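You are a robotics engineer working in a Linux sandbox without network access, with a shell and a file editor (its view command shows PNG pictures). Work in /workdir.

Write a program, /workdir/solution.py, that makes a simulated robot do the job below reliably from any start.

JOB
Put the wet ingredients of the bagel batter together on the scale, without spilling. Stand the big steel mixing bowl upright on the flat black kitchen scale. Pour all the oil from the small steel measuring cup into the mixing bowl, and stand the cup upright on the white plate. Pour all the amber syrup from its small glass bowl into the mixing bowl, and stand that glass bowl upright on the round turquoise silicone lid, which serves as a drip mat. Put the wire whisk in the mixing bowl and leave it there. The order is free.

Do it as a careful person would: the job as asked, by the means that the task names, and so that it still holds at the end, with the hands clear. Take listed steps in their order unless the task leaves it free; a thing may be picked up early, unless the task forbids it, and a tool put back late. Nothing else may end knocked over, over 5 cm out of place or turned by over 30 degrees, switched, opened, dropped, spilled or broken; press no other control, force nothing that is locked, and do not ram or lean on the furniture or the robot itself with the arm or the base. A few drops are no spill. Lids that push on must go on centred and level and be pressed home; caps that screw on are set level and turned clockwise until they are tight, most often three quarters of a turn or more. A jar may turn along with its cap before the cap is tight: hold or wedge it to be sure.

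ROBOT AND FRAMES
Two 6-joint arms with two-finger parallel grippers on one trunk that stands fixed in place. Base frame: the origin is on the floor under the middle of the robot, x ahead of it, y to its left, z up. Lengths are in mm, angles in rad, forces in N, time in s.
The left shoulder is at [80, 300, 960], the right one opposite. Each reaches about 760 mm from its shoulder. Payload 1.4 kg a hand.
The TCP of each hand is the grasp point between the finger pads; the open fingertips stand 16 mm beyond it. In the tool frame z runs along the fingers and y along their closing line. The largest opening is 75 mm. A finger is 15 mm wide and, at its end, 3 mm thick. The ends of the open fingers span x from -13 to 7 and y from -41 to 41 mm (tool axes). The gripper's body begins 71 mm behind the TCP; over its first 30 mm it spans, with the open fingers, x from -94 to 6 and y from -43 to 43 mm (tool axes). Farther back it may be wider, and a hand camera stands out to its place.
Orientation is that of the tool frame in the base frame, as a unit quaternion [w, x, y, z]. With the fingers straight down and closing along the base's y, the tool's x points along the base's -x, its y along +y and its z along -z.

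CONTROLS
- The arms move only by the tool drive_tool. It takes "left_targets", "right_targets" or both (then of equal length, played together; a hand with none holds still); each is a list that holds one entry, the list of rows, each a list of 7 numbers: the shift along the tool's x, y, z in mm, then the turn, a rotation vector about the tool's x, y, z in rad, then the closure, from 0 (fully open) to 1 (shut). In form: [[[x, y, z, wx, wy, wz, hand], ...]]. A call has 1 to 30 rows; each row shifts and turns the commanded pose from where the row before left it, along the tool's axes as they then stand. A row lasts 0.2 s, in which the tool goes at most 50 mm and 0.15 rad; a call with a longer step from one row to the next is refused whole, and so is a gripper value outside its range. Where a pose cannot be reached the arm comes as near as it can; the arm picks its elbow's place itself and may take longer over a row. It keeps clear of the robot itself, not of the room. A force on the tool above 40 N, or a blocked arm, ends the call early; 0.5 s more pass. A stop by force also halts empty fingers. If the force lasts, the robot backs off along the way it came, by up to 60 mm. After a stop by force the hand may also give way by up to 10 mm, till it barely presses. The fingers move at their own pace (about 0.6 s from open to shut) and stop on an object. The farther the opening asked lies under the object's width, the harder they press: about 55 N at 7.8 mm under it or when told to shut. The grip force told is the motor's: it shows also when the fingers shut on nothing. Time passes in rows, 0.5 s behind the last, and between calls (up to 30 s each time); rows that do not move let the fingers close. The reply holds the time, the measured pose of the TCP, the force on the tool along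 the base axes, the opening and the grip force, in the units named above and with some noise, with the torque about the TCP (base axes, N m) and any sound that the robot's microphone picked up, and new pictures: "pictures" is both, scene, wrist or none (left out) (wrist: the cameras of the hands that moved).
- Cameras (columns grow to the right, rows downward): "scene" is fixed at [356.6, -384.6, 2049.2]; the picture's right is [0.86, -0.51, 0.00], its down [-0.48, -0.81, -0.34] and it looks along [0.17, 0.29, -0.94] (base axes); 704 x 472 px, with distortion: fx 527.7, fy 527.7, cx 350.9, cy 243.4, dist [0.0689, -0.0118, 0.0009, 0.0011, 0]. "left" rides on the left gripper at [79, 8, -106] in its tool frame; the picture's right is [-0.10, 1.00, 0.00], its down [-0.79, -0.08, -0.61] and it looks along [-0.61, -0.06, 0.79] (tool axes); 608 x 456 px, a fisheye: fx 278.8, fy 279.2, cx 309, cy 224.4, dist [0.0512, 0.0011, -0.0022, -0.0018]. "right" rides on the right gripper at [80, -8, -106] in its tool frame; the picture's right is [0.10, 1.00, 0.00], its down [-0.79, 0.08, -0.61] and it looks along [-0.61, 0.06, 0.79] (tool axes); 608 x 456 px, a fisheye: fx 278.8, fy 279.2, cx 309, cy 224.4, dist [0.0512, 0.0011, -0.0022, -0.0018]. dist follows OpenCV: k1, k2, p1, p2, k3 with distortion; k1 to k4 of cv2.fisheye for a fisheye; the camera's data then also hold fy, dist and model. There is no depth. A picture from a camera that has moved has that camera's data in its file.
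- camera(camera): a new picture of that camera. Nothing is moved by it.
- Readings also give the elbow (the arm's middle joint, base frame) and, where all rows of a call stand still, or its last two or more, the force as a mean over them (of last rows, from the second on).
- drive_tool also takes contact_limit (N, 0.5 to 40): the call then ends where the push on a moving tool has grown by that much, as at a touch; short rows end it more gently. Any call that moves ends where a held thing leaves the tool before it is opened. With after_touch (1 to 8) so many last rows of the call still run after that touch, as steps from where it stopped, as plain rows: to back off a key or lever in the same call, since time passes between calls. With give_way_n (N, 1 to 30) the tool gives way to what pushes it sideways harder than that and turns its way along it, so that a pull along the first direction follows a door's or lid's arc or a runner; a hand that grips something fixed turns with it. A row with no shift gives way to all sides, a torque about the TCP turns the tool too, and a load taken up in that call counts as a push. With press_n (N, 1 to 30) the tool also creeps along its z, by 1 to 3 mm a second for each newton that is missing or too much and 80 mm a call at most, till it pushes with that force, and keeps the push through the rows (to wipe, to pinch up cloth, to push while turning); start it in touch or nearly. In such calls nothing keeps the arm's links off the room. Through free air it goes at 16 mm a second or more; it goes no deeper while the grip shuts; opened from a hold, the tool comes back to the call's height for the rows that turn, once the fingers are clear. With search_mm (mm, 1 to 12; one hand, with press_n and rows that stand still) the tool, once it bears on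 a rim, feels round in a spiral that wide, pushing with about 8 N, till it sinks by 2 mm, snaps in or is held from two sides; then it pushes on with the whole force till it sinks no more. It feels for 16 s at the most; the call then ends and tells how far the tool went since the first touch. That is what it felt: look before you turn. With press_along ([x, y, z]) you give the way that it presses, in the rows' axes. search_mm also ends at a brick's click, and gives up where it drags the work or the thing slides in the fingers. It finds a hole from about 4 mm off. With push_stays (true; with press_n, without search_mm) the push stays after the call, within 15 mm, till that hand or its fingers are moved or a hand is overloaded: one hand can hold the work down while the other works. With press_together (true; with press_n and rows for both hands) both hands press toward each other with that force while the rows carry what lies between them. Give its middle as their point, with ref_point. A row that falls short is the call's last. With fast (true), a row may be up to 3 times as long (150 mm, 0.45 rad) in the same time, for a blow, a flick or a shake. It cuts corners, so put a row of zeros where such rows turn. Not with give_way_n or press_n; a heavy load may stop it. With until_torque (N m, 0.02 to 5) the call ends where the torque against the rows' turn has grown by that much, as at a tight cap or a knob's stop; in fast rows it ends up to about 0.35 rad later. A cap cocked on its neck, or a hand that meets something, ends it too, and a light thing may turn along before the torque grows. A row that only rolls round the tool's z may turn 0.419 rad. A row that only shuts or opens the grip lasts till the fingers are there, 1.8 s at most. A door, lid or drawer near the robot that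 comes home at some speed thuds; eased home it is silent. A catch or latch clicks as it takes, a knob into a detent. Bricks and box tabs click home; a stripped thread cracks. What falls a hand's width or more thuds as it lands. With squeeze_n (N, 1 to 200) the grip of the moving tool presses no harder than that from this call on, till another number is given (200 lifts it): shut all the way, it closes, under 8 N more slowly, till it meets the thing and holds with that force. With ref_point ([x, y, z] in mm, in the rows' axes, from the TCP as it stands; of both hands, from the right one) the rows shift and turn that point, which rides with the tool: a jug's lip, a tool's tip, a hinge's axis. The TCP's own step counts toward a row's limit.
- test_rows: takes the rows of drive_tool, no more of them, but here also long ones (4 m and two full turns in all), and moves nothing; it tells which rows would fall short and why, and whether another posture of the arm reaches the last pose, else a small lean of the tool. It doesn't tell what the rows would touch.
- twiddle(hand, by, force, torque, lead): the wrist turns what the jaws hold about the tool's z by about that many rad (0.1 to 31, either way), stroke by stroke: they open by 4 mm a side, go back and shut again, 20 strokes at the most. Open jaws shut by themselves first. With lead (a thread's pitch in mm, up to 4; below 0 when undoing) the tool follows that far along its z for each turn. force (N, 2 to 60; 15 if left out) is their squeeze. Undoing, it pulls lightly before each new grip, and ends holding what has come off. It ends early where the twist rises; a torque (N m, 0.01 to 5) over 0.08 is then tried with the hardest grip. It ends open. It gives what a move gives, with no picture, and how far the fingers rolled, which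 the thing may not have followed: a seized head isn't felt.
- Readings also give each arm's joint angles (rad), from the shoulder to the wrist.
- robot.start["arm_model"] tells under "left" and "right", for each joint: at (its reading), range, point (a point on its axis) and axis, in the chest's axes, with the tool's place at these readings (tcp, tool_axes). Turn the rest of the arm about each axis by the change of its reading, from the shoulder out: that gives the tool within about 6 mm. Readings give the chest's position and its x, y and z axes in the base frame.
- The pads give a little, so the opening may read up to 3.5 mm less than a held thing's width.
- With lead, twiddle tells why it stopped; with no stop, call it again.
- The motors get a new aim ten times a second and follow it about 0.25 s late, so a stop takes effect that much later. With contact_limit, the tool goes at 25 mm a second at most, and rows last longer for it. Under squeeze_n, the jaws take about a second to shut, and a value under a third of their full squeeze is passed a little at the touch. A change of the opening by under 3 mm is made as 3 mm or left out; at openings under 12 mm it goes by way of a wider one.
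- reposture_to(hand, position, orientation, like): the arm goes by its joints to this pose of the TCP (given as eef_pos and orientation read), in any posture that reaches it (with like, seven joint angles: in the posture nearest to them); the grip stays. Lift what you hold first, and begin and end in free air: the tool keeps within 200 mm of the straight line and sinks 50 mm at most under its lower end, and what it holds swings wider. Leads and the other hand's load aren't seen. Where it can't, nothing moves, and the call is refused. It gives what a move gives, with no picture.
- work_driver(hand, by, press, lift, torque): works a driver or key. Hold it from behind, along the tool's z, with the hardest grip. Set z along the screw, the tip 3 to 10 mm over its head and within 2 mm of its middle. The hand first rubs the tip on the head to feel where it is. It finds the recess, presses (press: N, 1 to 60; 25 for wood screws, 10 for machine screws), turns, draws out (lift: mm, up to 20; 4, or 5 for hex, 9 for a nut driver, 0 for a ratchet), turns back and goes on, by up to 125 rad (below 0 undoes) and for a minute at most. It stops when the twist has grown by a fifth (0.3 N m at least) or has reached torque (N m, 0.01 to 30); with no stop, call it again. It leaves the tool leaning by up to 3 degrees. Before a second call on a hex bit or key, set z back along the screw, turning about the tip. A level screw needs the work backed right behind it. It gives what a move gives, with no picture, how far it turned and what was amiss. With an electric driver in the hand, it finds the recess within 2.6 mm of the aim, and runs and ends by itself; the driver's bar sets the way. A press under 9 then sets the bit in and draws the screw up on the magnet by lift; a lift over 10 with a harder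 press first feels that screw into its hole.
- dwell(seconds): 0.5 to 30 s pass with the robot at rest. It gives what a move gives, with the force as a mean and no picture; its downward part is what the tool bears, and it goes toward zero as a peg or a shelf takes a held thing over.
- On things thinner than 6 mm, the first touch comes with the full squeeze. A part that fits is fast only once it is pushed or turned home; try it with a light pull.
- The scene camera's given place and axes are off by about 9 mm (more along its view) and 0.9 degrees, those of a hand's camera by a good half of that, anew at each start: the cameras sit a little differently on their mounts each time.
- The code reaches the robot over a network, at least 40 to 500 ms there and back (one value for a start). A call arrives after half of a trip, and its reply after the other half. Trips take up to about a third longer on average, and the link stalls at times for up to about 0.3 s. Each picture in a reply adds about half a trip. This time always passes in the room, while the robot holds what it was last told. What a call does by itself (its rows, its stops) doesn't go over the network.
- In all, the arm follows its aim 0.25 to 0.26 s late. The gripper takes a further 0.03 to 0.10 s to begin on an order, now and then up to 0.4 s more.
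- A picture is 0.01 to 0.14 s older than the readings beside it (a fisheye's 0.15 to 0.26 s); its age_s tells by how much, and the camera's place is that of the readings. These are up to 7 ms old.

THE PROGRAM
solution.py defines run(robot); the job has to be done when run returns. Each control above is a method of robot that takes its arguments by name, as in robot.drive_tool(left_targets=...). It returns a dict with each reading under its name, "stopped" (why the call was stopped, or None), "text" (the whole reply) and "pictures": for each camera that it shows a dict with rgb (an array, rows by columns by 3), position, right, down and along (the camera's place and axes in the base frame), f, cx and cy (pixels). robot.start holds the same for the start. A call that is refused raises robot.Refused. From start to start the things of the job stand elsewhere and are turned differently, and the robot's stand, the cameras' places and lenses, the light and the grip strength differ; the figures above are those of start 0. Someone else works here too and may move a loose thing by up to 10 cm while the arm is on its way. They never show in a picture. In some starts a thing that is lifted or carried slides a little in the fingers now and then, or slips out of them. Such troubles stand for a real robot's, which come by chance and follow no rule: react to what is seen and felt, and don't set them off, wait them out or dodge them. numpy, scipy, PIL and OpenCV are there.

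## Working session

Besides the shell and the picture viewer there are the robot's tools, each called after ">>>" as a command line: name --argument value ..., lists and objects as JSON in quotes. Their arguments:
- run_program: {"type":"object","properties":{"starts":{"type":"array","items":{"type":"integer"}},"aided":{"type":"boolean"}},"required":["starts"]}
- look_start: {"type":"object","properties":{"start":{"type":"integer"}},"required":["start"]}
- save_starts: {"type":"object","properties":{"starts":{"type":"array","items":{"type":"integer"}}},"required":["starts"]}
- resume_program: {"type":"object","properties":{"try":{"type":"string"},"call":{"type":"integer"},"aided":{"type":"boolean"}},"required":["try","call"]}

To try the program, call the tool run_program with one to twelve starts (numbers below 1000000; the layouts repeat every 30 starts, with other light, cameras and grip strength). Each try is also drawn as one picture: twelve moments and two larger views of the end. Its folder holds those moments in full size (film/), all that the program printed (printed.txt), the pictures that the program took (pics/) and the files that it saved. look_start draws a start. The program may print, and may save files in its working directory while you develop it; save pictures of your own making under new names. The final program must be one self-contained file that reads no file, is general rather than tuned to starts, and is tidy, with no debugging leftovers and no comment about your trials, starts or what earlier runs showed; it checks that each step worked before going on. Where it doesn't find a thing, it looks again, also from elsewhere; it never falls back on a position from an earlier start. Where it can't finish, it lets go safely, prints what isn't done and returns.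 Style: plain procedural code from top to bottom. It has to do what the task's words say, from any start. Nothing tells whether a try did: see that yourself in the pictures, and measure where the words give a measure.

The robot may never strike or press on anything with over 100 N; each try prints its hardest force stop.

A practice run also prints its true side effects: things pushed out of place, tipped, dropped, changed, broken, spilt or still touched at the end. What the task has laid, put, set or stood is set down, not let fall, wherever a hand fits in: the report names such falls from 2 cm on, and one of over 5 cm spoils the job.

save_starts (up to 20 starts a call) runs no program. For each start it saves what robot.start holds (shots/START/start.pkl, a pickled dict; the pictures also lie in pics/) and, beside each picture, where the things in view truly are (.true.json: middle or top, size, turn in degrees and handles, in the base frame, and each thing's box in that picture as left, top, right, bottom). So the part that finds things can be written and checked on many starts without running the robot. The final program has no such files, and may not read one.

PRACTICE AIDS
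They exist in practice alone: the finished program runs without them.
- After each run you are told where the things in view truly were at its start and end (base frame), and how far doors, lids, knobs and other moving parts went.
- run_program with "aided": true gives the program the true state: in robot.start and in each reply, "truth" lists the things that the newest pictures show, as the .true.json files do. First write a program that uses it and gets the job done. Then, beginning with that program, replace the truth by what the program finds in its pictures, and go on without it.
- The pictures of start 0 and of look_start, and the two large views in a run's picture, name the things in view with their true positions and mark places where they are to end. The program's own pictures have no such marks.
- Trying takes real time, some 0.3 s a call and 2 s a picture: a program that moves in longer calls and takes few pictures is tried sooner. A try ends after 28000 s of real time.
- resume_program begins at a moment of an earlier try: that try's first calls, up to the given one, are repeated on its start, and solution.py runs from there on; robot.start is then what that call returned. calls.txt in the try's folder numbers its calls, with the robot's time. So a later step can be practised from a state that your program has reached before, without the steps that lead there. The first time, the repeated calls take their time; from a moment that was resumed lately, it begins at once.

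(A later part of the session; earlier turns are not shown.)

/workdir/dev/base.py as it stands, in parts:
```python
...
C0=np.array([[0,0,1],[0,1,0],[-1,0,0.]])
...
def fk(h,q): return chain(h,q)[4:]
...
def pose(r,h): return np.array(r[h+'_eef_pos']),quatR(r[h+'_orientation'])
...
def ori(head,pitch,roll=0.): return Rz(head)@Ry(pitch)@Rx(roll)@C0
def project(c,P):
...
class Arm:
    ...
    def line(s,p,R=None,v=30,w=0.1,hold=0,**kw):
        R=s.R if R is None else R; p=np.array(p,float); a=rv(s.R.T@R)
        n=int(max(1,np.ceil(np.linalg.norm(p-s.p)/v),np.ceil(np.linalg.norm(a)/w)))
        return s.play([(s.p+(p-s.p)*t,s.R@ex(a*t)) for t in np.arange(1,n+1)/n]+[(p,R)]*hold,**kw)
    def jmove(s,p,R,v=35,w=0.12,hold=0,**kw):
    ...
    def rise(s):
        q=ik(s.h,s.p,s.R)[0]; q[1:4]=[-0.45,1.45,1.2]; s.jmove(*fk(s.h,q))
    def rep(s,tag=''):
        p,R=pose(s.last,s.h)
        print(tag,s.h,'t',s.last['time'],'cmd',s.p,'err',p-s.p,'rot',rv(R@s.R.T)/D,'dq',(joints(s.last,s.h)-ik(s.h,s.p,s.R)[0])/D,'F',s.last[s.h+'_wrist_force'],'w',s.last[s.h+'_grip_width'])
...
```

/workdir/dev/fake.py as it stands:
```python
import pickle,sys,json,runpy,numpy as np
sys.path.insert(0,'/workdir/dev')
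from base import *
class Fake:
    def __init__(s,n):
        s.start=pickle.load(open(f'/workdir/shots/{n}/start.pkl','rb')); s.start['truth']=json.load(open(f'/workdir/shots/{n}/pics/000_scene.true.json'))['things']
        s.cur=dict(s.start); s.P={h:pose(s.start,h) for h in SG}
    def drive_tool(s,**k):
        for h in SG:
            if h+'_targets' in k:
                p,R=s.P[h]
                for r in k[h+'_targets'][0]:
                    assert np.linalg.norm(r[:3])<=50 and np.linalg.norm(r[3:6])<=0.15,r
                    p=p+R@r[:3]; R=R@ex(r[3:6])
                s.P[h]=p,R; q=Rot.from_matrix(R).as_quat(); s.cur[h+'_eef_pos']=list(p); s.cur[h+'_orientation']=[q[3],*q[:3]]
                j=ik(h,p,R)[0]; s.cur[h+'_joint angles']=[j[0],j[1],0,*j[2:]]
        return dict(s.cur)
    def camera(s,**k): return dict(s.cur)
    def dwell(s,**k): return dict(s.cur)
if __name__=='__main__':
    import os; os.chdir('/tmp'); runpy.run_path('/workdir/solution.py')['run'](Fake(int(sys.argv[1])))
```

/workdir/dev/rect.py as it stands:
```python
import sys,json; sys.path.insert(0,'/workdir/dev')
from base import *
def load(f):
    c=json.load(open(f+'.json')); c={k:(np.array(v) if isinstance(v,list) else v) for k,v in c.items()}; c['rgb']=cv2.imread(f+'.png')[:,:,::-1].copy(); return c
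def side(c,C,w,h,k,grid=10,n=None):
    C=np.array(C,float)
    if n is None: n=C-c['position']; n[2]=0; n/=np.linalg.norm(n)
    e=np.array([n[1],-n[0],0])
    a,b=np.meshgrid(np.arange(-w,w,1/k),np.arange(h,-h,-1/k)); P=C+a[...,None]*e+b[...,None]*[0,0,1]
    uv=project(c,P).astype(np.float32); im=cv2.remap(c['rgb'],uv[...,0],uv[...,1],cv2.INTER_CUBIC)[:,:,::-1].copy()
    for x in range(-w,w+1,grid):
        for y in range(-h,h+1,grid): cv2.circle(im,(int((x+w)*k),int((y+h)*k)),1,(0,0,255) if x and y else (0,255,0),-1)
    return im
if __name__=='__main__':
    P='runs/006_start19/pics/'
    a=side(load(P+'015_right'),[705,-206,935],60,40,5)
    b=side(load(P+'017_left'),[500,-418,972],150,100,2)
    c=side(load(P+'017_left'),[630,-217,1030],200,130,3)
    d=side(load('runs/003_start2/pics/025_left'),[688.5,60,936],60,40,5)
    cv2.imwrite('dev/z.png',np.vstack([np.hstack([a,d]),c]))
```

View /workdir/dev/z.png

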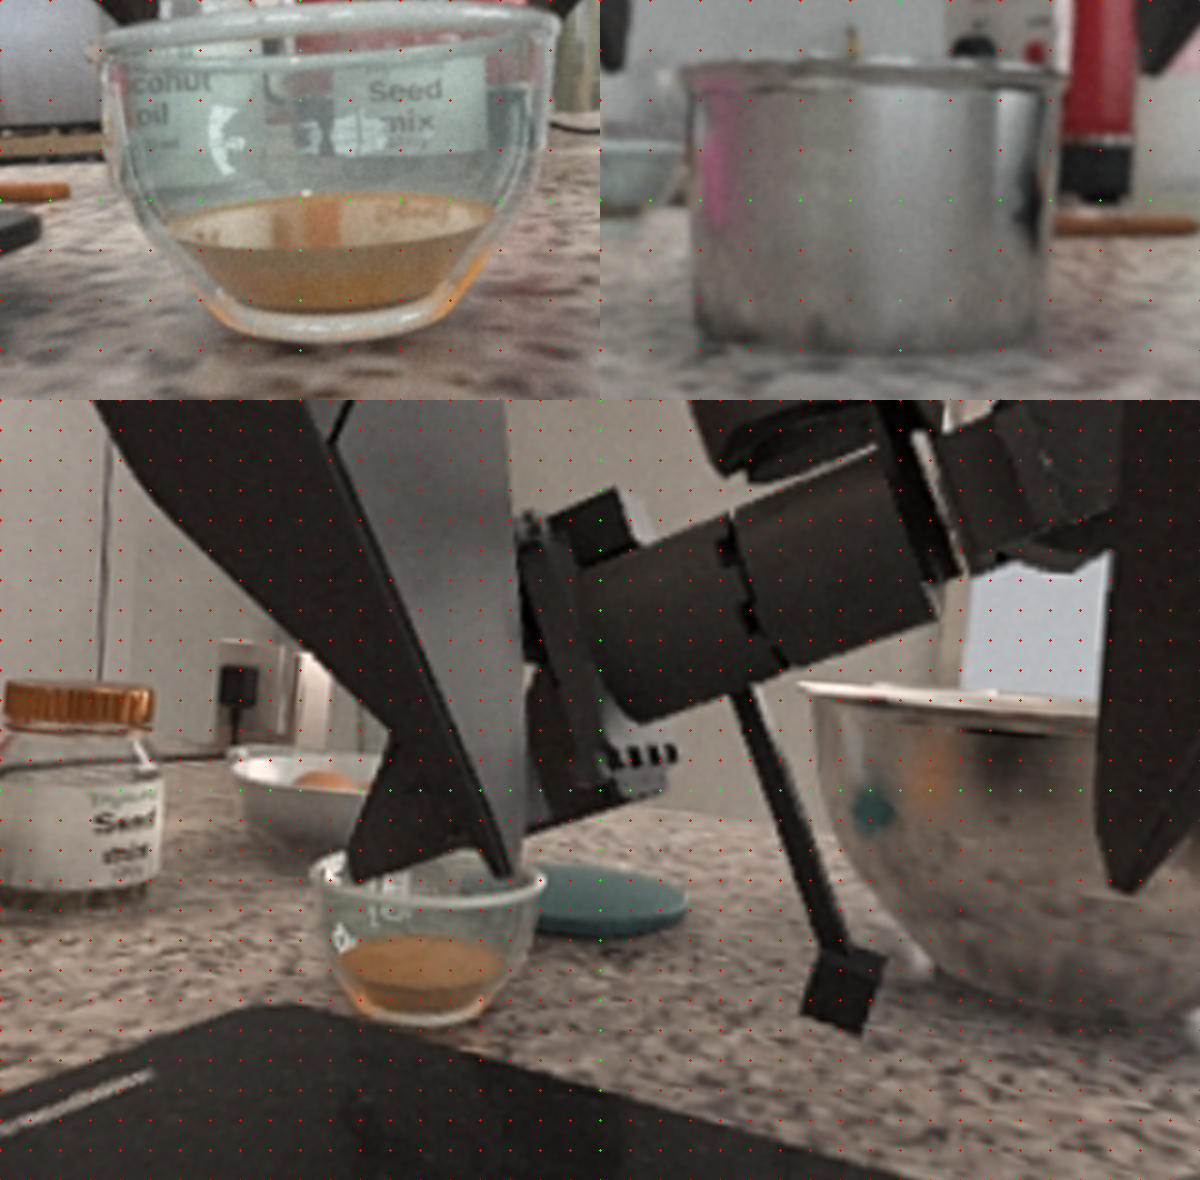

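```bash
cd /workdir; cat > dev/e1.py <<'E'
import pickle
def run(robot):
    L=Arm(robot,'left'); A=Arm(robot,'right')
    log=[]
    def shot(a,tag):
        r=robot.camera(camera=a.h); log.append((tag,dict(a.last),r))
    A.rise(); L.rise()
    A.jmove([600,-160,1200],ori(0,0),hold=2); A.rep('a')
    L.jmove([480,60,1210],ori(-90*D,50*D-20*D),hold=2); L.rep('side'); shot(L,'side')
    A.jmove([600,-160,1200],ori(0,0,90*D),hold=2); A.rep('a'); L.line(L.p,hold=1); shot(L,'top')
    A.jmove([600,-160,1200],ori(0,0,-90*D),hold=2); A.rep('a'); L.line(L.p,hold=1); shot(L,'top')
    A.line(A.p,hold=5,g=1.);  L.line(L.p,hold=1); shot(L,'top'); shot(A,'closed')
    A.line(A.p,hold=5,g=.5);  A.rep(); shot(A,'half')
    A.jmove([400,-200,1250],ori(0,30*D),hold=2,g=0.)
    L.jmove([560,-60,1020],ori(-80*D,20*D),hold=2); L.rep('side'); shot(L,'bowl')
    L.jmove([560,100,1100],ori(-20*D,30*D),hold=2)
    L.jmove([620,280,1020],ori(0*D,35*D),hold=2)
    r=L.line(L.p+[0,0,-90],v=3,contact_limit=12); L.rep('touch'); print(r['text'])
    shot(L,'touch')
    pickle.dump(log,open('log.pkl','wb'))
E
cat dev/base.py dev/e1.py > solution.py; python3 dev/fake.py 19 | cut -c1-90 | head -12
```

```text
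a right t 0.0 cmd [ 600. -160. 1200.] err [0. 0. 0.] rot [-0. -0. -0.] dq [ 0. -0.  0. -0.
UNREACH [480, 60, 1210] [ 0.27  0.72  0.24  1.74  0.58 -1.06] -67.01739668344021
side left t 0.0 cmd [ 475.61   61.23 1161.73] err [ 0. -0.  0.] rot [-0. -0.  0.] dq [ 0. 
a right t 0.0 cmd [ 600. -160. 1200.] err [0. 0. 0.] rot [ 0. -0. -0.] dq [-0.  0.  0. -0.
a right t 0.0 cmd [ 600. -160. 1200.] err [0. 0. 0.] rot [-0. -0. -0.] dq [-0.  0. -0.  0.
 right t 0.0 cmd [ 600. -160. 1200.] err [0. 0. 0.] rot [-0. -0. -0.] dq [-0.  0. -0.  0. 
side left t 0.0 cmd [ 560.  -60. 1020.] err [ 0. -0.  0.] rot [-0.  0. -0.] dq [ 0. -0.  0
touch left t 0.0 cmd [620. 280. 930.] err [ 0. -0.  0.] rot [-0.  0.  0.] dq [0. 0. 0. 0. 
time: 0.0
left_eef_pos: [294.4, 376.1, 884.5]
left_orientation: [0.005, 0.005, 1.0, -0.002]
left_wrist_force: [0.2, -1.1, 0.1]
```

>>> run_program --starts '[19]' --aided true

```text
start 19: the program ran to its end; ended at 50 s after 24 calls; force stops 0; side effects: none; picture: runs/007_start19/film.png
truly, at the start (base frame, mm): steel mixing bowl middle [500.0, -418.0, 972.0], turned 97.0 degrees; kitchen scale pan top [628.0, -60.0, 928.0], turned -90.0 degrees; measuring cup middle [732.0, 160.0, 936.0], turned 0.0 degrees; side plate middle [473.0, 290.0, 920.0], turned -107.0 degrees; glass syrup bowl middle [705.0, -206.0, 935.0], turned 1.0 degrees; silicone cup lid middle [720.0, -350.0, 920.0], turned -90.0 degrees; whisk middle [440.0, -50.0, 937.0], turned 90.0 degrees; baking unit top drawer middle [609.0, 250.0, 723.0], slid to 0.0 (shut 0.0, open 380.0); bowl cupboard drawer middle [609.0, -375.0, 734.0], slid to 0.0 (shut 0.0, open 380.0)
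truly, at the end (base frame, mm): steel mixing bowl middle [500.0, -418.0, 972.0], turned 97.0 degrees; kitchen scale pan top [628.0, -60.0, 928.0], turned -90.0 degrees; measuring cup middle [732.0, 160.0, 936.0], turned 0.0 degrees; side plate middle [473.0, 290.0, 920.0], turned -107.0 degrees; glass syrup bowl middle [705.0, -206.0, 935.0], turned 1.0 degrees; silicone cup lid middle [720.0, -350.0, 920.0], turned -90.0 degrees; whisk middle [440.0, -50.0, 937.0], turned 90.0 degrees; pink ring mould middle [800.0, 444.0, 923.0], turned -90.0 degrees; glass onion flake bowl middle [940.0, 200.0, 929.0], turned -90.0 degrees; kitchen scale middle [610.0, -60.0, 919.0], turned -90.0 degrees; pastry brush middle [879.0, 46.0, 914.0], turned 82.0 degrees; kitchen scale tare button middle [524.0, -115.0, 929.0], slid to -0.0 (shut 0.0, open 2.0); white dipping dish middle [985.0, 408.0, 931.0], turned -90.0 degrees; glass sesame bowl middle [1040.0, 230.0, 929.0], turned -90.0 degrees
truly, parts that move: baking unit top drawer slides from 0 (shut) to 380 (open) mm: 0 at the start, 0 to 0 on the way, 0 at the end; bowl cupboard drawer slides from 0 (shut) to 380 (open) mm: 0 at the start, 0 to 0 on the way, 0 at the end; kitchen scale tare button slides from 0 (shut) to 2 (open) mm: -0 at the start, -0 to -0 on the way, -0 at the end
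a right t 10.1 cmd [ 600. -160. 1200.] err [-0.8 -0.5  3.6] rot [-0.08 -0.32  0.41] dq [-0.03 -0.25 -0.34  0.14 -0.36 -0.17] F [-1.5, -0.9, 0.2] w 75.2
UNREACH [480, 60, 1210] [ 0.27  0.72  0.24  1.74  0.58 -1.06] -67.01739668344021
side left t 14.1 cmd [ 475.61   61.23 1161.73] err [20.19 -2.63  8.27] rot [-1.33 -5.71  0.63] dq [-0.28 -0.61  1.6  -7.05  0.46  0.17] F [-0.8, -1.4, -3.7] w 75.2
a right t 18.0 cmd [ 600. -160. 1200.] err [ 2.8  1.1 -5.2] rot [-0.23  0.92 -0.23] dq [ 0.2   0.7  -0.4   0.69  0.39  0.01] F [4.2, 2.4, 1.0] w 75.2
a right t 25.6 cmd [ 600. -160. 1200.] err [-1.  -2.6  1.2] rot [ 0.34  0.   -0.11] dq [-0.2  -0.41  0.18  0.24 -0.19  0.39] F [-3.9, -2.1, -2.0] w 75.2
 right t 32.3 cmd [ 600. -160. 1200.] err [-0.6 -2.   1.6] rot [-0.06 -0.06  0.06] dq [-0.2  -0.35  0.12  0.12 -0.19 -0.01] F [-2.6, -1.0, -0.9] w 38.0
side left t 38.5 cmd [ 560.  -60. 1020.] err [-0.1 -0.2  3.1] rot [-0.25 -0.41 -0.22] dq [ 0.   -0.03 -0.31  0.1  -0.18 -0.08] F [7.0, -3.4, 2.1] w 75.2
touch left t 50.3 cmd [620. 280. 930.] err [-0.8 -0.5  8. ] rot [ 0.06 -0.54 -0.36] dq [ 0.03 -0.97 -0.12  0.57 -0.3  -0.26] F [-3.8, -0.7, 3.2] w 75.2
time: 50.3
left_eef_pos: [619.2, 279.5, 938.0]
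left_orientation: [0.466, 0.003, 0.885, -0.001]
left_wrist_force: [-3.8, -0.7, 3.2]
left_ft_torque: [0.05, 0.11, 0.0]
left_grip_width: 75.2
left_gripper_force: 0.2
left_joint angles: [0.045, 0.504, 0.0, 1.632, 0.037, 1.602, 0.021]
left_elbow: [207.1, 293.1, 1191.3]
right_eef_pos: [402.3, -199.6, 1247.1]
right_orientation: [0.498, -0.004, 0.867, -0.004]
right_wrist_force: [0.9, 0.3, -1.8]
right_ft_torque: [-0.04, -0.07, -0.04]
right_grip_width: 75.2
right_gripper_force: 0.1
right_joint angles: [0.431, -0.042, 0.0, 1.031, 1.152, 1.944, 0.218]
right_elbow: [68.0, -295.9, 1224.2]
left joints allow a turn about the tool's z of: [2.094, -1.92]
chest position: [-0.0, -0.0, 960.0]
chest axes: [[1.0, 0.0, 0.0], [0.0, 1.0, 0.0], [0.0, 0.0, 1.0]]
```

```bash
cd /workdir; ls runs/007_start19/pics/*.png | tr '\n' ' '; cat > dev/t2.py <<'E'
import sys,pickle; sys.path.insert(0,'/workdir/dev')
from rect import *
log=pickle.load(open('runs/007_start19/log.pkl','rb'))
ims=[]
for i in [0,1,2,3]:
    tag,r,c=log[i]; p,R=pose(r,'right'); c=c['pictures']['left']
    ims.append(side(c,p+R@[-20,0,-100],160,120,2,grid=20,n=np.array([0,-1.,0])))
c=log[6][2]['pictures']['left']
b=side(c,[500,-418,972],160,80,4)
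cv2.imwrite('dev/z.png',np.vstack([np.hstack(ims[:2]),np.hstack(ims[2:]),b]))
print(log[7][2]['pictures']['left']['position'])
E
python3 dev/t2.py
```

```text
runs/007_start19/pics/000_left.png runs/007_start19/pics/000_right.png runs/007_start19/pics/000_scene.png runs/007_start19/pics/007_left.png runs/007_start19/pics/010_left.png runs/007_start19/pics/015_left.png runs/007_start19/pics/018_left.png runs/007_start19/pics/019_right.png runs/007_start19/pics/022_right.png runs/007_start19/pics/026_left.png runs/007_start19/pics/032_left.png [486.  288.3 933.1]
```

View /workdir/dev/z.png

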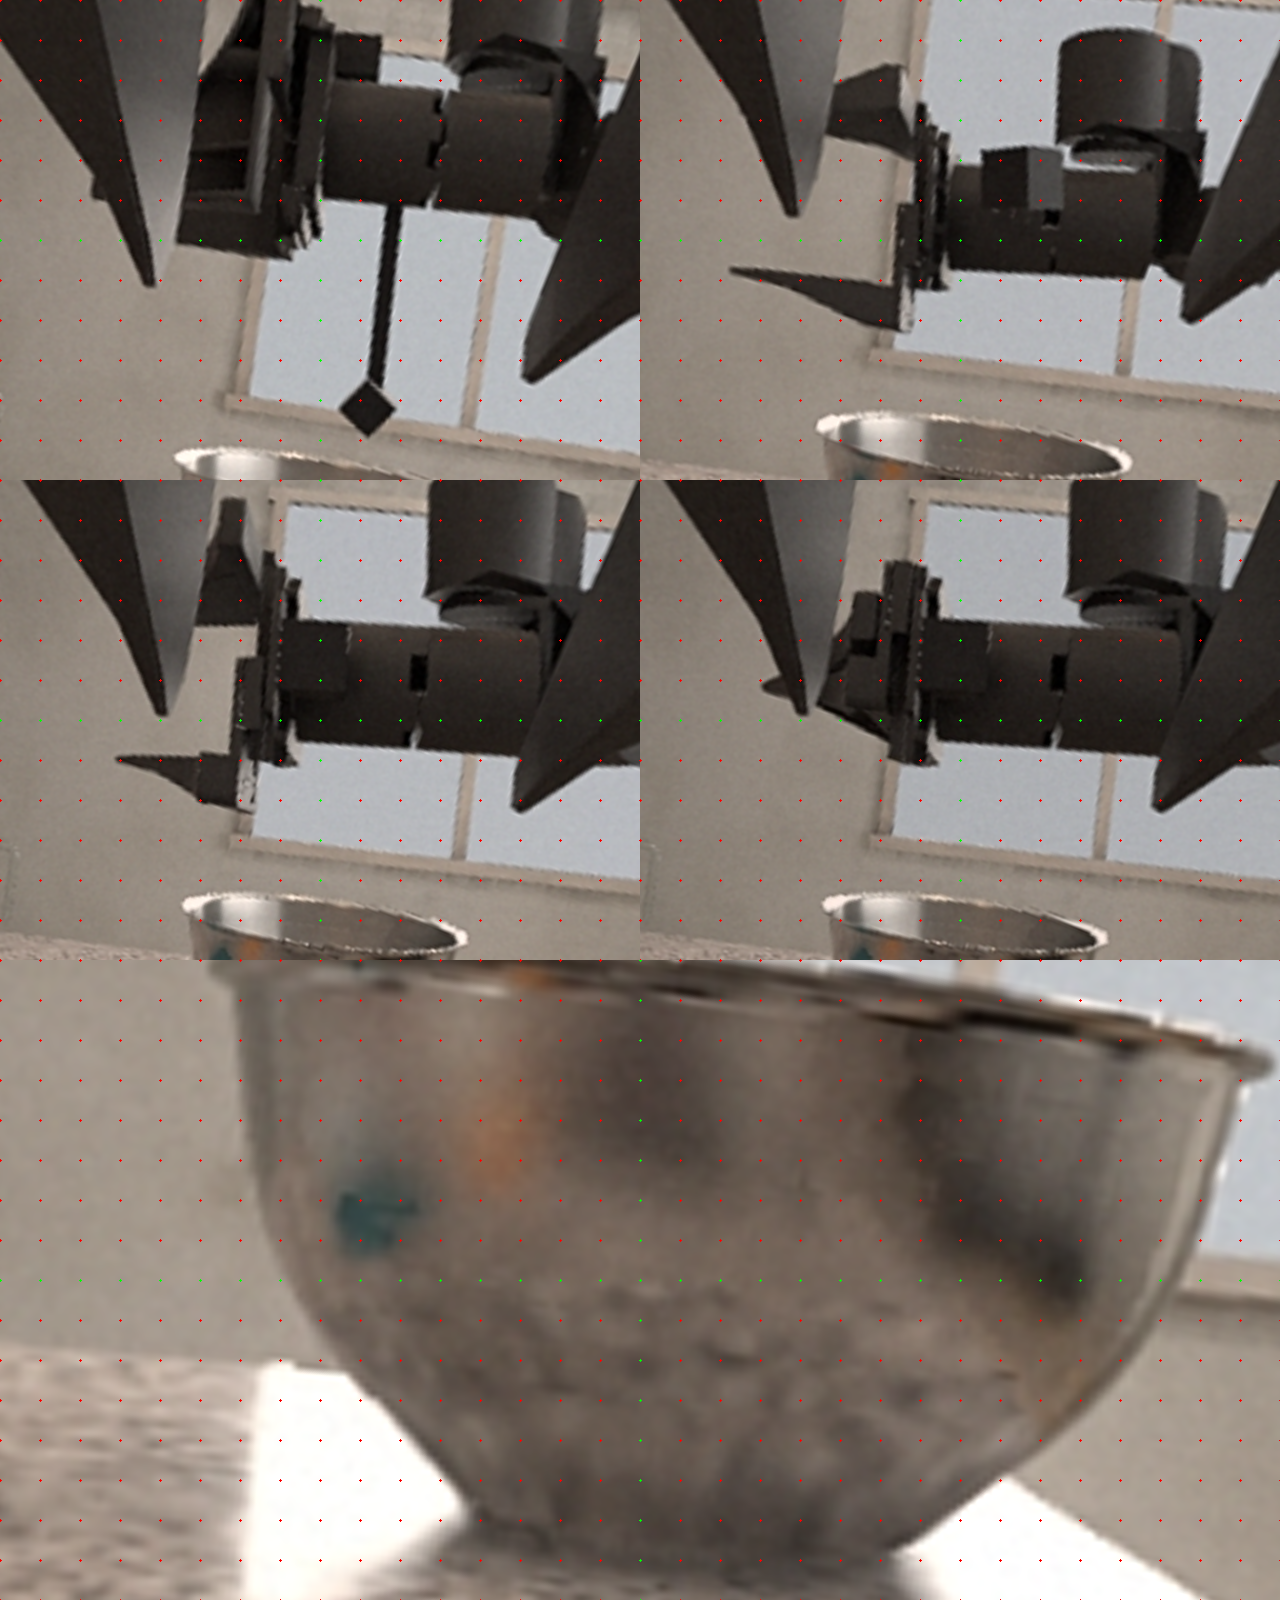

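```bash
cd /workdir; cat > dev/e1.py <<'E'
import pickle
def run(robot):
    L=Arm(robot,'left')
    log=[]
    def shot(a,tag):
        r=robot.camera(camera=a.h); log.append((tag,dict(a.last),r)); return r
    L.rise()
    L.jmove([650,290,1080],ori(0*D,25*D),hold=2)
    L.jmove([720,270,1000],ori(0*D,15*D),hold=2)
    for i in range(10):
        r=L.line(L.p+[0,0,-5],hold=2); L.rep('touch'); p,R=pose(r,'left'); print('   cam',p+R@[79,8,-106],r['left_ft_torque'])
    shot(L,'touch')
    pickle.dump(log,open('log.pkl','wb'))
E
cat dev/base.py dev/e1.py > solution.py; python3 dev/fake.py 19 | cut -c1-90 | head -3
```

```text
touch left t 0.0 cmd [720. 270. 995.] err [0. 0. 0.] rot [-0. -0.  0.] dq [0. 0. 0. 0. 0. 
   cam [597.17 278.   946.13] [-0.04, 0.01, 0.03]
touch left t 0.0 cmd [720. 270. 990.] err [0. 0. 0.] rot [-0. -0.  0.] dq [0. 0. 0. 0. 0. 
```

>>> run_program --starts '[19]' --aided true

```text
start 19: the program ran to its end; ended at 20 s after 14 calls; force stops 0; side effects: none; picture: runs/008_start19/film.png
truly, at the start (base frame, mm): steel mixing bowl middle [500.0, -418.0, 972.0], turned 97.0 degrees; kitchen scale pan top [628.0, -60.0, 928.0], turned -90.0 degrees; measuring cup middle [732.0, 160.0, 936.0], turned 0.0 degrees; side plate middle [473.0, 290.0, 920.0], turned -107.0 degrees; glass syrup bowl middle [705.0, -206.0, 935.0], turned 1.0 degrees; silicone cup lid middle [720.0, -350.0, 920.0], turned -90.0 degrees; whisk middle [440.0, -50.0, 937.0], turned 90.0 degrees; baking unit top drawer middle [609.0, 250.0, 723.0], slid to 0.0 (shut 0.0, open 380.0); bowl cupboard drawer middle [609.0, -375.0, 734.0], slid to 0.0 (shut 0.0, open 380.0)
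truly, at the end (base frame, mm): steel mixing bowl middle [500.0, -418.0, 972.0], turned 97.0 degrees; kitchen scale pan top [628.0, -60.0, 928.0], turned -90.0 degrees; measuring cup middle [732.0, 160.0, 936.0], turned 0.0 degrees; side plate middle [473.0, 290.0, 920.0], turned -107.0 degrees; glass syrup bowl middle [705.0, -206.0, 935.0], turned 1.0 degrees; silicone cup lid middle [720.0, -350.0, 920.0], turned -90.0 degrees; whisk middle [440.0, -50.0, 937.0], turned 90.0 degrees; pink ring mould middle [800.0, 444.0, 923.0], turned -90.0 degrees; glass onion flake bowl middle [940.0, 200.0, 929.0], turned -90.0 degrees; pastry brush middle [879.0, 46.0, 914.0], turned 82.0 degrees; baking unit top drawer middle [609.0, 250.0, 723.0], slid to 0.0 (shut 0.0, open 380.0); white dipping dish middle [985.0, 408.0, 931.0], turned -90.0 degrees; glass sesame bowl middle [1040.0, 230.0, 929.0], turned -90.0 degrees; kitchen scale middle [610.0, -60.0, 919.0], turned -90.0 degrees; coconut oil jar middle [910.0, -100.0, 971.0], turned -90.0 degrees; lid middle [910.0, -100.0, 1029.0], turned -90.0 degrees
truly, parts that move: baking unit top drawer slides from 0 (shut) to 380 (open) mm: 0 at the start, 0 to 0 on the way, 0 at the end; bowl cupboard drawer slides from 0 (shut) to 380 (open) mm: 0 at the start, 0 to 0 on the way, 0 at the end; kitchen scale tare button slides from 0 (shut) to 2 (open) mm: -0 at the start, -0 to -0 on the way, -0 at the end
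touch left t 9.0 cmd [720. 270. 995.] err [-0.8  1.3 11.5] rot [-0.09 -0.71 -0.07] dq [-0.15 -1.04 -0.26  0.56 -0.26 -0.07] F [-0.3, 0.3, 2.5] w 75.2
   cam [596.99 279.37 956.1 ] [0.03, 0.07, -0.05]
touch left t 10.2 cmd [720. 270. 990.] err [-0.1  1.3 10.5] rot [-0.09 -0.46 -0.07] dq [-0.15 -0.82 -0.64  0.83 -0.26 -0.07] F [-0.4, 0.5, 1.3] w 75.2
   cam [597.47 279.37 950.63] [-0.01, 0.06, -0.03]
touch left t 11.4 cmd [720. 270. 985.] err [ 0.   1.2 10.6] rot [-0.09 -0.62 -0.07] dq [-0.15 -0.73 -0.59  0.81 -0.26 -0.07] F [-0.5, 0.4, 2.3] w 75.2
   cam [597.71 279.27 945.39] [0.0, 0.05, -0.05]
touch left t 12.6 cmd [720. 270. 980.] err [ 0.2  1.1 11.4] rot [-0.09 -0.71 -0.07] dq [-0.15 -0.89 -0.57  0.72 -0.26 -0.07] F [0.6, 0.4, 1.9] w 75.2
   cam [597.99 279.17 941.  ] [0.03, 0.11, -0.05]
touch left t 13.8 cmd [720. 270. 975.] err [ 1.5  1.1 13. ] rot [-0.09 -1.03 -0.07] dq [-0.15 -0.72 -0.87  0.67 -0.26 -0.07] F [0.4, -0.6, 2.8] w 75.2
   cam [599.57 279.17 936.91] [0.03, 0.13, 0.0]
touch left t 15.1 cmd [720. 270. 970.] err [ 1.8  1.1 16.8] rot [-0.11 -1.6  -0.23] dq [-0.15 -0.97 -0.8   0.16 -0.26 -0.07] F [0.5, 1.6, 2.4] w 75.2
   cam [600.41 279.49 934.49] [-0.01, 0.45, -0.15]
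touch left t 16.3 cmd [720. 270. 965.] err [ 2.   1.2 21.6] rot [-0.11 -1.68 -0.23] dq [-0.15 -1.34 -1.27  0.9  -0.26 -0.07] F [2.7, 0.1, 6.5] w 75.2
   cam [600.68 279.59 934.14] [-0.05, 1.24, -0.13]
touch left t 17.5 cmd [720. 270. 960.] err [ 2.   1.1 26.3] rot [-0.09 -1.76 -0.07] dq [-0.15 -1.63 -1.78  1.69 -0.26 -0.07] F [2.8, -0.5, 8.6] w 75.2
   cam [600.74 279.17 933.65] [-0.02, 1.72, -0.1]
touch left t 18.7 cmd [720. 270. 955.] err [ 2.2  0.6 31. ] rot [-0.09 -1.76 -0.07] dq [-0.15 -2.04 -2.15  2.4  -0.26 -0.07] F [2.4, 0.3, 10.6] w 75.2
   cam [600.94 278.67 933.35] [-0.02, 1.99, -0.19]
touch left t 19.9 cmd [720. 270. 950.] err [ 2.7  1.  37.1] rot [-0.09 -2.25 -0.07] dq [-0.15 -2.46 -2.37  2.54 -0.26 -0.07] F [0.2, 1.0, 9.5] w 75.2
   cam [601.89 279.07 933.43] [0.0, 1.98, -0.15]
```

```bash
cd /workdir; cat > dev/reach.py <<'E'
import sys; sys.path.insert(0,'/workdir/dev')
from base import *
# enumerate wrist angles (link pitch p, yaw ps, roll ro); arm straight less margin
p,ps,ro=np.meshgrid(np.arange(0,75,1.)*D,np.arange(-60,61,2.)*D,np.arange(-116,117,2.)*D,indexing='ij')
p,ps,ro=p.ravel(),ps.ravel(),ro.ravel()
R=Rot.from_euler('YZX',np.c_[p,ps,ro]).as_matrix()@C0
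link=np.c_[np.cos(p),0*p,-np.sin(p)]*74
Q=np.array([-2,0,8.]); off=link+R@(Q+[44,0,166.3])
zc=955.
zj=zc-off[:,2]-960; rj=np.sqrt(515**2-zj**2)
cam=zc+(R@([79+7,0,-106-9]-Q))[:,2]-15-910
pts=np.array([[6,43,-71],[6,-43,-71],[-94,43,-71],[-94,-43,-71],[6,50,-60],[6,-50,-60]])-Q
body=zc+np.einsum('nj,kj->nk',R[:,2],pts).min(1)-910
fl=8*D
for tau in [0,10,20,25,30,35]:
  for eta in [0,15,30]:
    best=(0,)
    for sg in [1,-1]:
        y=R[:,:,1]*sg  # inward normal
        el=np.arcsin(y[:,2]); az=np.arctan2(y[:,1],y[:,0])
        a=np.sign(az)*np.maximum(np.abs(az)-eta*D,0)
        n=np.c_[np.cos(a),np.sin(a),0*a]
        dw=np.array([0,0,-1.])-y*(-y[:,2:3]); dw/=np.linalg.norm(dw,axis=1)[:,None]+1e-9
        dip=np.arcsin(np.clip((R[:,:,2]*dw).sum(1),-1,1))
        c=off+40*n; dist=np.hypot(c[:,0]+rj+20,c[:,1])-20
        ok=(np.abs(el-fl)<=tau*D+0.02)&(cam>3)&(body>5)&(dip>24*D)
        i=np.argmax(np.where(ok,dist,0))
        if dist[i]>best[0]: best=(dist[i],p[i]/D,ps[i]/D,ro[i]/D,a[i]/D,dip[i]/D,np.arcsin(-R[i,2,2])/D,cam[i])
    print(tau,eta,'dist %.0f linkpitch %.0f yaw %.0f roll %.0f alpha %.0f dip %.0f pitch %.0f cam %.0f'%best)
E
python3 dev/reach.py
```

```text
0 0 dist 713 linkpitch 26 yaw -14 roll 16 alpha 71 dip 25 pitch 25 cam 4
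0 15 dist 722 linkpitch 26 yaw -14 roll 16 alpha 56 dip 25 pitch 25 cam 4
0 30 dist 730 linkpitch 26 yaw -14 roll 16 alpha 41 dip 25 pitch 25 cam 4
10 0 dist 725 linkpitch 24 yaw -12 roll 26 alpha 68 dip 25 pitch 23 cam 3
10 15 dist 734 linkpitch 24 yaw -12 roll 26 alpha 53 dip 25 pitch 23 cam 3
10 30 dist 741 linkpitch 24 yaw -12 roll 26 alpha 38 dip 25 pitch 23 cam 3
20 0 dist 738 linkpitch 23 yaw -22 roll 40 alpha 54 dip 24 pitch 21 cam 4
20 15 dist 746 linkpitch 22 yaw -14 roll 36 alpha 48 dip 24 pitch 21 cam 4
20 30 dist 753 linkpitch 22 yaw -14 roll 36 alpha 33 dip 24 pitch 21 cam 4
25 0 dist 745 linkpitch 22 yaw -24 roll 46 alpha 50 dip 24 pitch 20 cam 6
25 15 dist 753 linkpitch 21 yaw -16 roll 42 alpha 44 dip 24 pitch 20 cam 6
25 30 dist 759 linkpitch 21 yaw -16 roll 42 alpha 29 dip 24 pitch 20 cam 6
30 0 dist 752 linkpitch 20 yaw -20 roll 48 alpha 53 dip 24 pitch 19 cam 7
30 15 dist 759 linkpitch 20 yaw -18 roll 48 alpha 40 dip 25 pitch 19 cam 8
30 30 dist 765 linkpitch 20 yaw -18 roll 48 alpha 25 dip 25 pitch 19 cam 8
35 0 dist 758 linkpitch 19 yaw -22 roll 54 alpha 49 dip 25 pitch 18 cam 10
35 15 dist 765 linkpitch 19 yaw -22 roll 54 alpha 34 dip 25 pitch 18 cam 10
35 30 dist 771 linkpitch 18 yaw -14 roll 50 alpha 28 dip 24 pitch 17 cam 8/workdir/dev/reach.py:20: RuntimeWarning: invalid value encountered in arcsin
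  el=np.arcsin(y[:,2]); az=np.arctan2(y[:,1],y[:,0])
```

```bash
cd /workdir; cat > dev/t2.py <<'E'
import sys,pickle; sys.path.insert(0,'/workdir/dev')
from rect import *
log=pickle.load(open('runs/007_start19/log.pkl','rb'))
out=[]
for i,h,w in [(0,'left',37.5),(5,'right',19)]:
    tag,r,c=log[i]; p,R=pose(c,h); c=c['pictures'][h]
    print(R.T@(c['position']-p),R.T@c['along'])
    row=[]
    for sg in [1,-1]:
        k=5; z,x=np.meshgrid(np.arange(-80,30,1/k),np.arange(-70,20,1/k)); P=p+np.stack([x,0*x+sg*w,z],-1)@R.T
        uv=project(c,P).astype(np.float32); im=cv2.remap(c['rgb'],uv[...,0],uv[...,1],cv2.INTER_CUBIC)[:,:,::-1]
        im=(255*(im/255.)**0.6).astype(np.uint8).copy()
        for a in range(-80,30,10):
            for b in range(-70,20,10): cv2.circle(im,((a+80)*k,(b+70)*k),2,(0,0,255) if a and b else (0,255,0),-1)
        row.append(im)
    out.append(np.hstack(row))
cv2.imwrite('dev/z.png',np.vstack(out))
E
python3 dev/t2.py
```

```text
Traceback (most recent call last):
  File "/workdir/dev/t2.py", line 6, in <module>
    tag,r,c=log[i]; p,R=pose(c,h); c=c['pictures'][h]
                        ~~~~^^^^^
  File "/workdir/dev/base.py", line 35, in pose
    def pose(r,h): return np.array(r[h+'_eef_pos']),quatR(r[h+'_orientation'])
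                                   ~^^^^^^^^^^^^^^
KeyError: 'left_eef_pos'
```

View /workdir/dev/z.png

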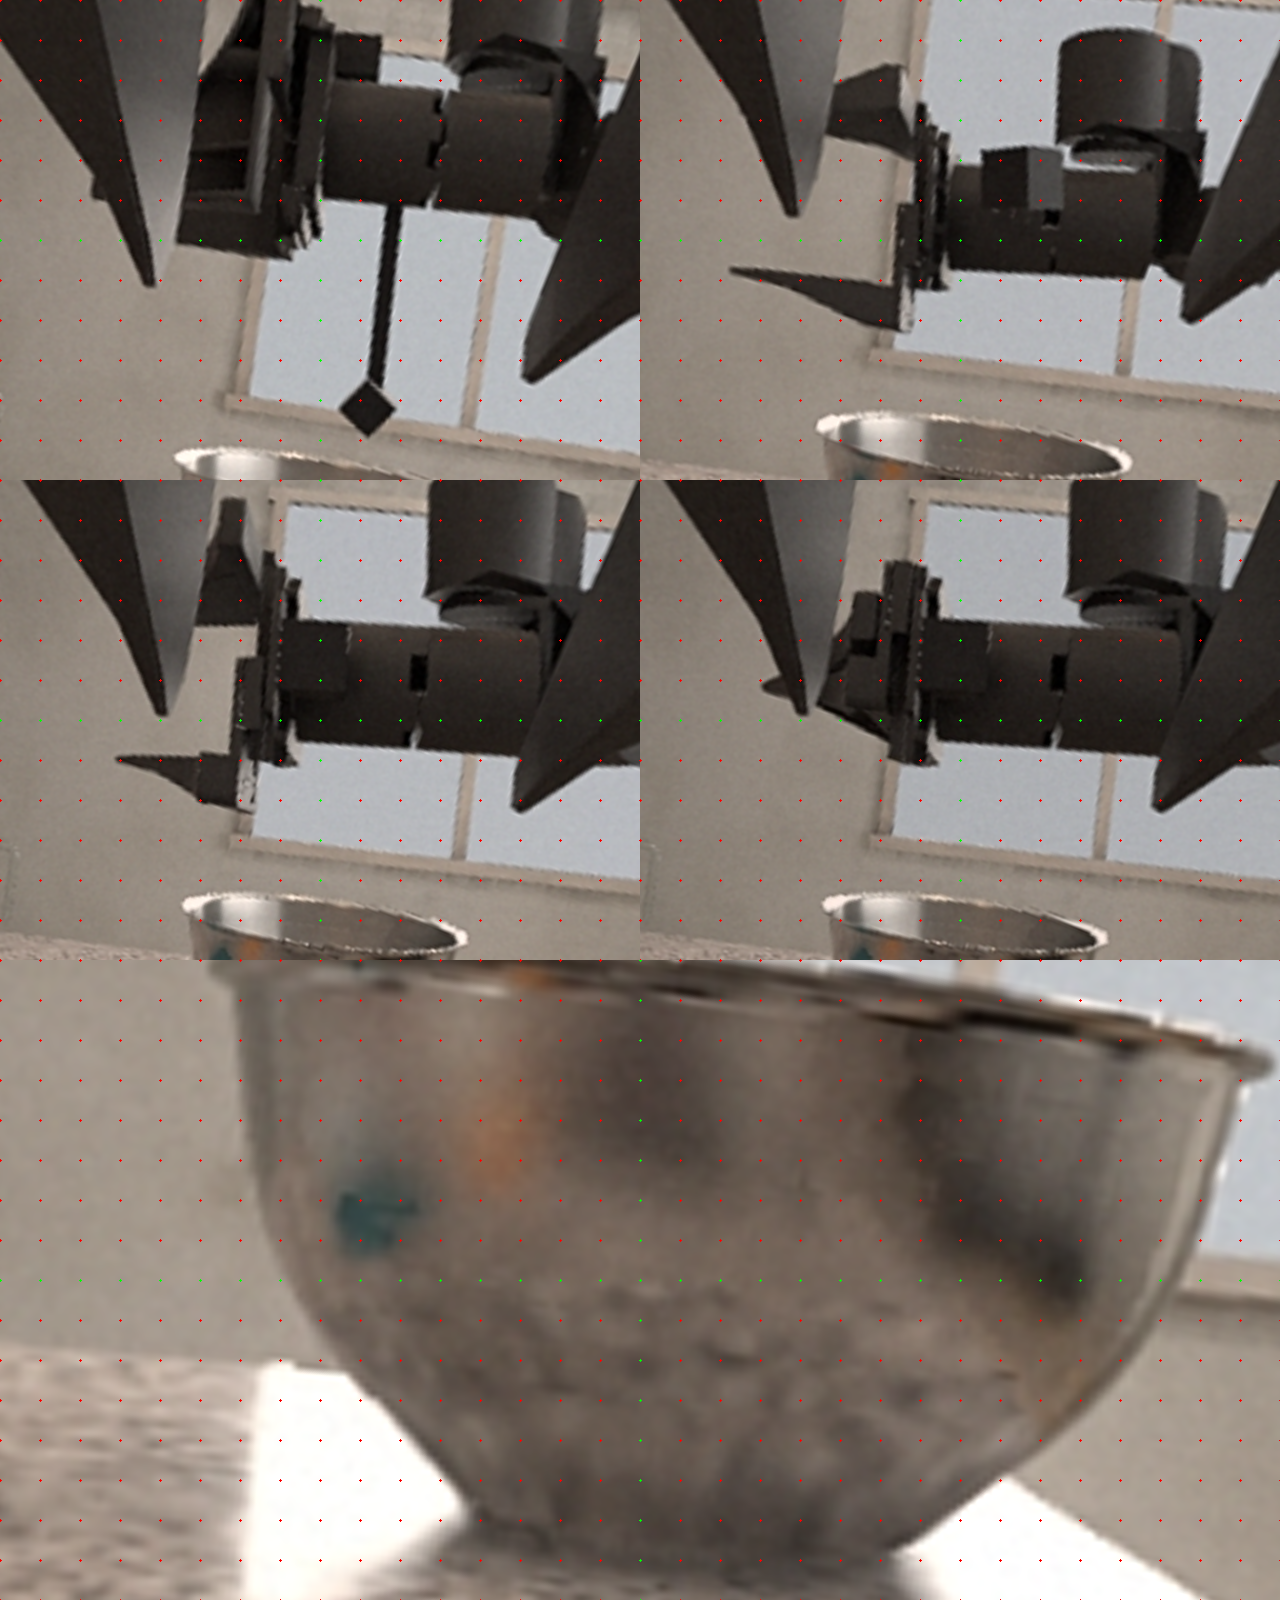

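```bash
cd /workdir; sed -i 's/p,R=pose(c,h)/p,R=pose(r,h)/' dev/t2.py; python3 dev/t2.py && python3 -c "
import pickle
log=pickle.load(open('runs/007_start19/log.pkl','rb')); print(log[0][2].keys(), log[0][2]['text'])"
```

```text
[  80.56    7.25 -106.58] [-0.61 -0.06  0.79]
[  79.9    -7.53 -105.37] [-0.61  0.06  0.79]
dict_keys(['stopped', 'text', 'taken', 'truth', 'pictures']) taken
```

View /workdir/dev/z.png

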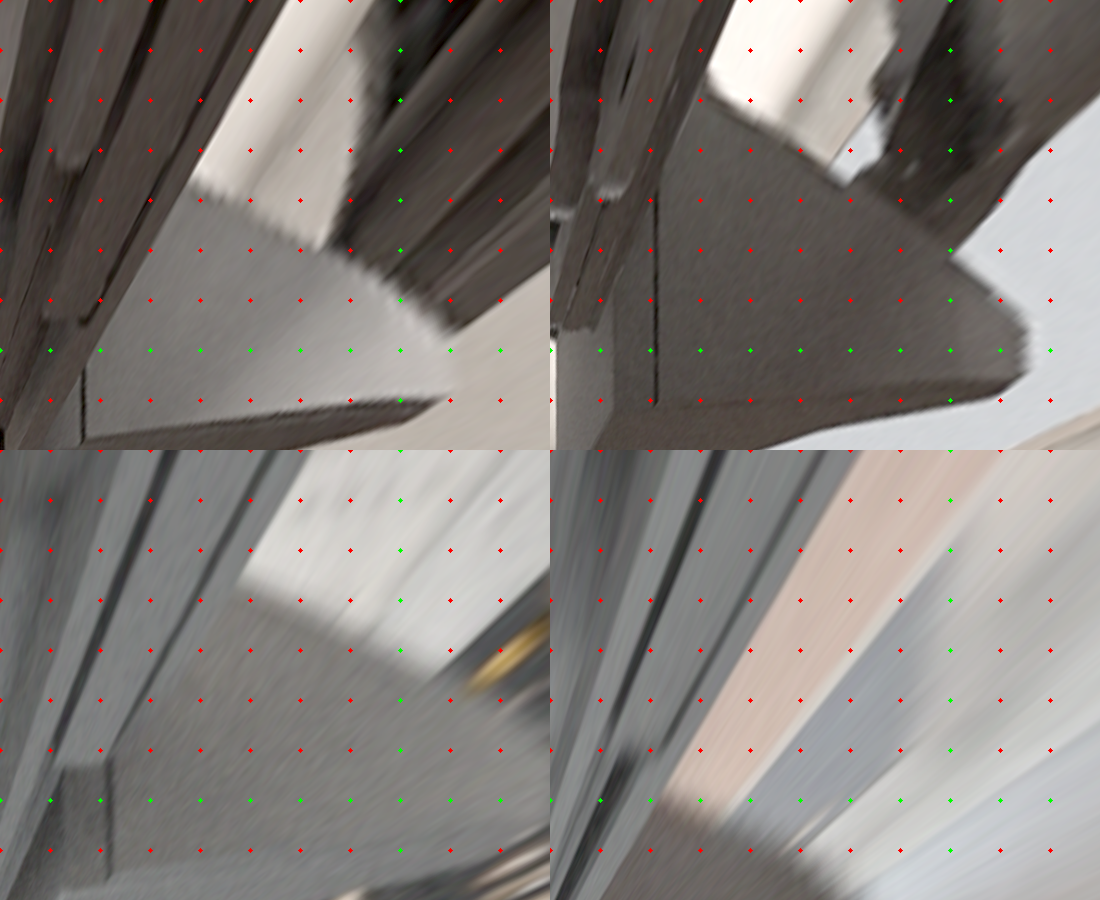

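```bash
cd /workdir; mkdir -p src; cat > src/a_kin.py <<'E'
import itertools

import cv2
import numpy as np
from scipy.spatial.transform import Rotation

DEG = np.pi / 180
UP = np.array([0.0, 0.0, 1.0])

# ---------------------------------------------------------------- kinematics

SIDE = {"left": -1, "right": 1}
UPPER_ARM, FOREARM, WRIST_LINK = 264.0, 252.25, 74.0
WRIST_TO_TCP = np.array([44.0, 0.0, 166.3])
ELBOW_ZERO = 1.811
LINK_TO_TOOL = np.array([[0.0, 0, 1], [0, 1, 0], [-1, 0, 0]])
JOINT_LOW = np.array([-2.583, -1.536, 0.035, -1.536, 0.035, -2.059])
JOINT_HIGH = np.array([3.019, 2.059, 3.054, 1.536, 3.107, 2.059])


def turn(vector):
    """Rotation matrices of rotation vectors (any leading shape)."""
    vector = np.asarray(vector, float)
    return Rotation.from_rotvec(vector.reshape(-1, 3)).as_matrix().reshape(vector.shape + (3,))


def turn_of(matrix):
    """Rotation vectors of rotation matrices (any leading shape)."""
    return Rotation.from_matrix(matrix.reshape(-1, 3, 3)).as_rotvec().reshape(matrix.shape[:-1])


def about(axis, angle):
    return turn(np.multiply.outer(angle, np.eye(3)[axis]))


def apply(matrix, vector):
    return (matrix @ np.asarray(vector, float)[..., None])[..., 0]


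def inverse(matrix):
    return np.swapaxes(matrix, -1, -2)


def norm(vector):
    return np.linalg.norm(vector, axis=-1)


def unit(vector):
    return vector / (norm(vector)[..., None] + 1e-9)


def level(angle):
    """Horizontal unit vectors with these headings."""
    return np.stack([np.cos(angle), np.sin(angle), np.zeros_like(angle)], -1)


def heading_of(vector):
    return np.arctan2(vector[..., 1], vector[..., 0])


def arm_base(hand):
    return np.array([60.0, -300.0 * SIDE[hand], 960.0])


def arm_chain(hand, q):
    """Shoulder, elbow, forearm's end, wrist, wrist link's axes, TCP and tool axes."""
    side, q = SIDE[hand], np.moveaxis(q, -1, 0)
    plane = about(2, side * q[0])
    shoulder = arm_base(hand) + 20 * plane[..., 0]
    elbow = shoulder + UPPER_ARM * (plane @ about(1, q[1] - np.pi / 2))[..., 0]
    end = elbow + FOREARM * (plane @ about(1, q[1] + q[2] - ELBOW_ZERO))[..., 0]
    link = plane @ about(1, q[1] + q[2] + q[3] - np.pi / 2)
    wrist = end + WRIST_LINK * link[..., 0]
    axes = link @ about(2, side * (np.pi / 2 - q[4])) @ about(0, side * q[5]) @ LINK_TO_TOOL
    return shoulder, elbow, end, wrist, link, wrist + axes @ WRIST_TO_TCP, axes


def tool_pose(hand, q):
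    return arm_chain(hand, q)[5:]


def solve_arm(hand, position, axes):
    """Joint angles for tool poses, and the slack left to the limits (mm or degrees)."""
    side = SIDE[hand]
    wrist = position - axes @ WRIST_TO_TCP - arm_base(hand)
    heading = heading_of(wrist)
    m = about(2, -heading) @ axes @ LINK_TO_TOOL.T
    yaw = np.arcsin(np.clip(m[..., 1, 0], -1, 1))
    pitch = np.arctan2(-m[..., 2, 0], m[..., 0, 0])
    roll = np.arctan2(-m[..., 1, 2], m[..., 1, 1])
    out = norm(wrist[..., :2]) - 20 - WRIST_LINK * np.cos(pitch)
    up = wrist[..., 2] + WRIST_LINK * np.sin(pitch)
    span = np.hypot(out, up)
    bend = np.arccos(np.clip((span**2 - UPPER_ARM**2 - FOREARM**2) / (2 * UPPER_ARM * FOREARM), -1, 1))
    upper = np.arctan2(-up, out) - np.arctan2(FOREARM * np.sin(bend), UPPER_ARM + FOREARM * np.cos(bend))
    q = np.stack([side * heading, upper + np.pi / 2, bend + ELBOW_ZERO - np.pi / 2,
                  pitch - upper - bend + np.pi - ELBOW_ZERO, np.pi / 2 - side * yaw, side * roll], -1)
    q[..., 3] = pitch + np.pi / 2 - q[..., 1] - q[..., 2]
    to_limits = np.minimum(q - JOINT_LOW, JOINT_HIGH - q).min(-1) / DEG
    return q, np.minimum(UPPER_ARM + FOREARM - span, to_limits)

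E
cat > dev/t1.py <<'E'
exec(open('/workdir/src/a_kin.py').read())
import sys; sys.path.insert(0,'/workdir/dev'); import base as B
rng=np.random.default_rng(0)
for h in SIDE:
    q=rng.uniform([-1,-.5,.3,-1.4,.3,-2],[1,1,2,.9,2.8,2],(5,6)); p,R=tool_pose(h,q)
    print(np.abs(solve_arm(h,p,R)[0]-q).max(1), np.abs(B.fk(h,q[0])[0]-p[0]).max(), solve_arm(h,p[0],R[0]))
E
python3 dev/t1.py
```

```text
[3.14 0.   0.   0.   0.  ] 1.4210854715202004e-14 (array([-2.87, -0.1 ,  0.35,  0.84,  0.81, -1.49]), np.float64(-16.310348240688835))
[0. 0. 0. 0. 0.] 1.1368683772161603e-13 (array([ 0.38,  0.08,  0.53,  0.26,  1.61, -0.76]), np.float64(5.394657801748394))
```

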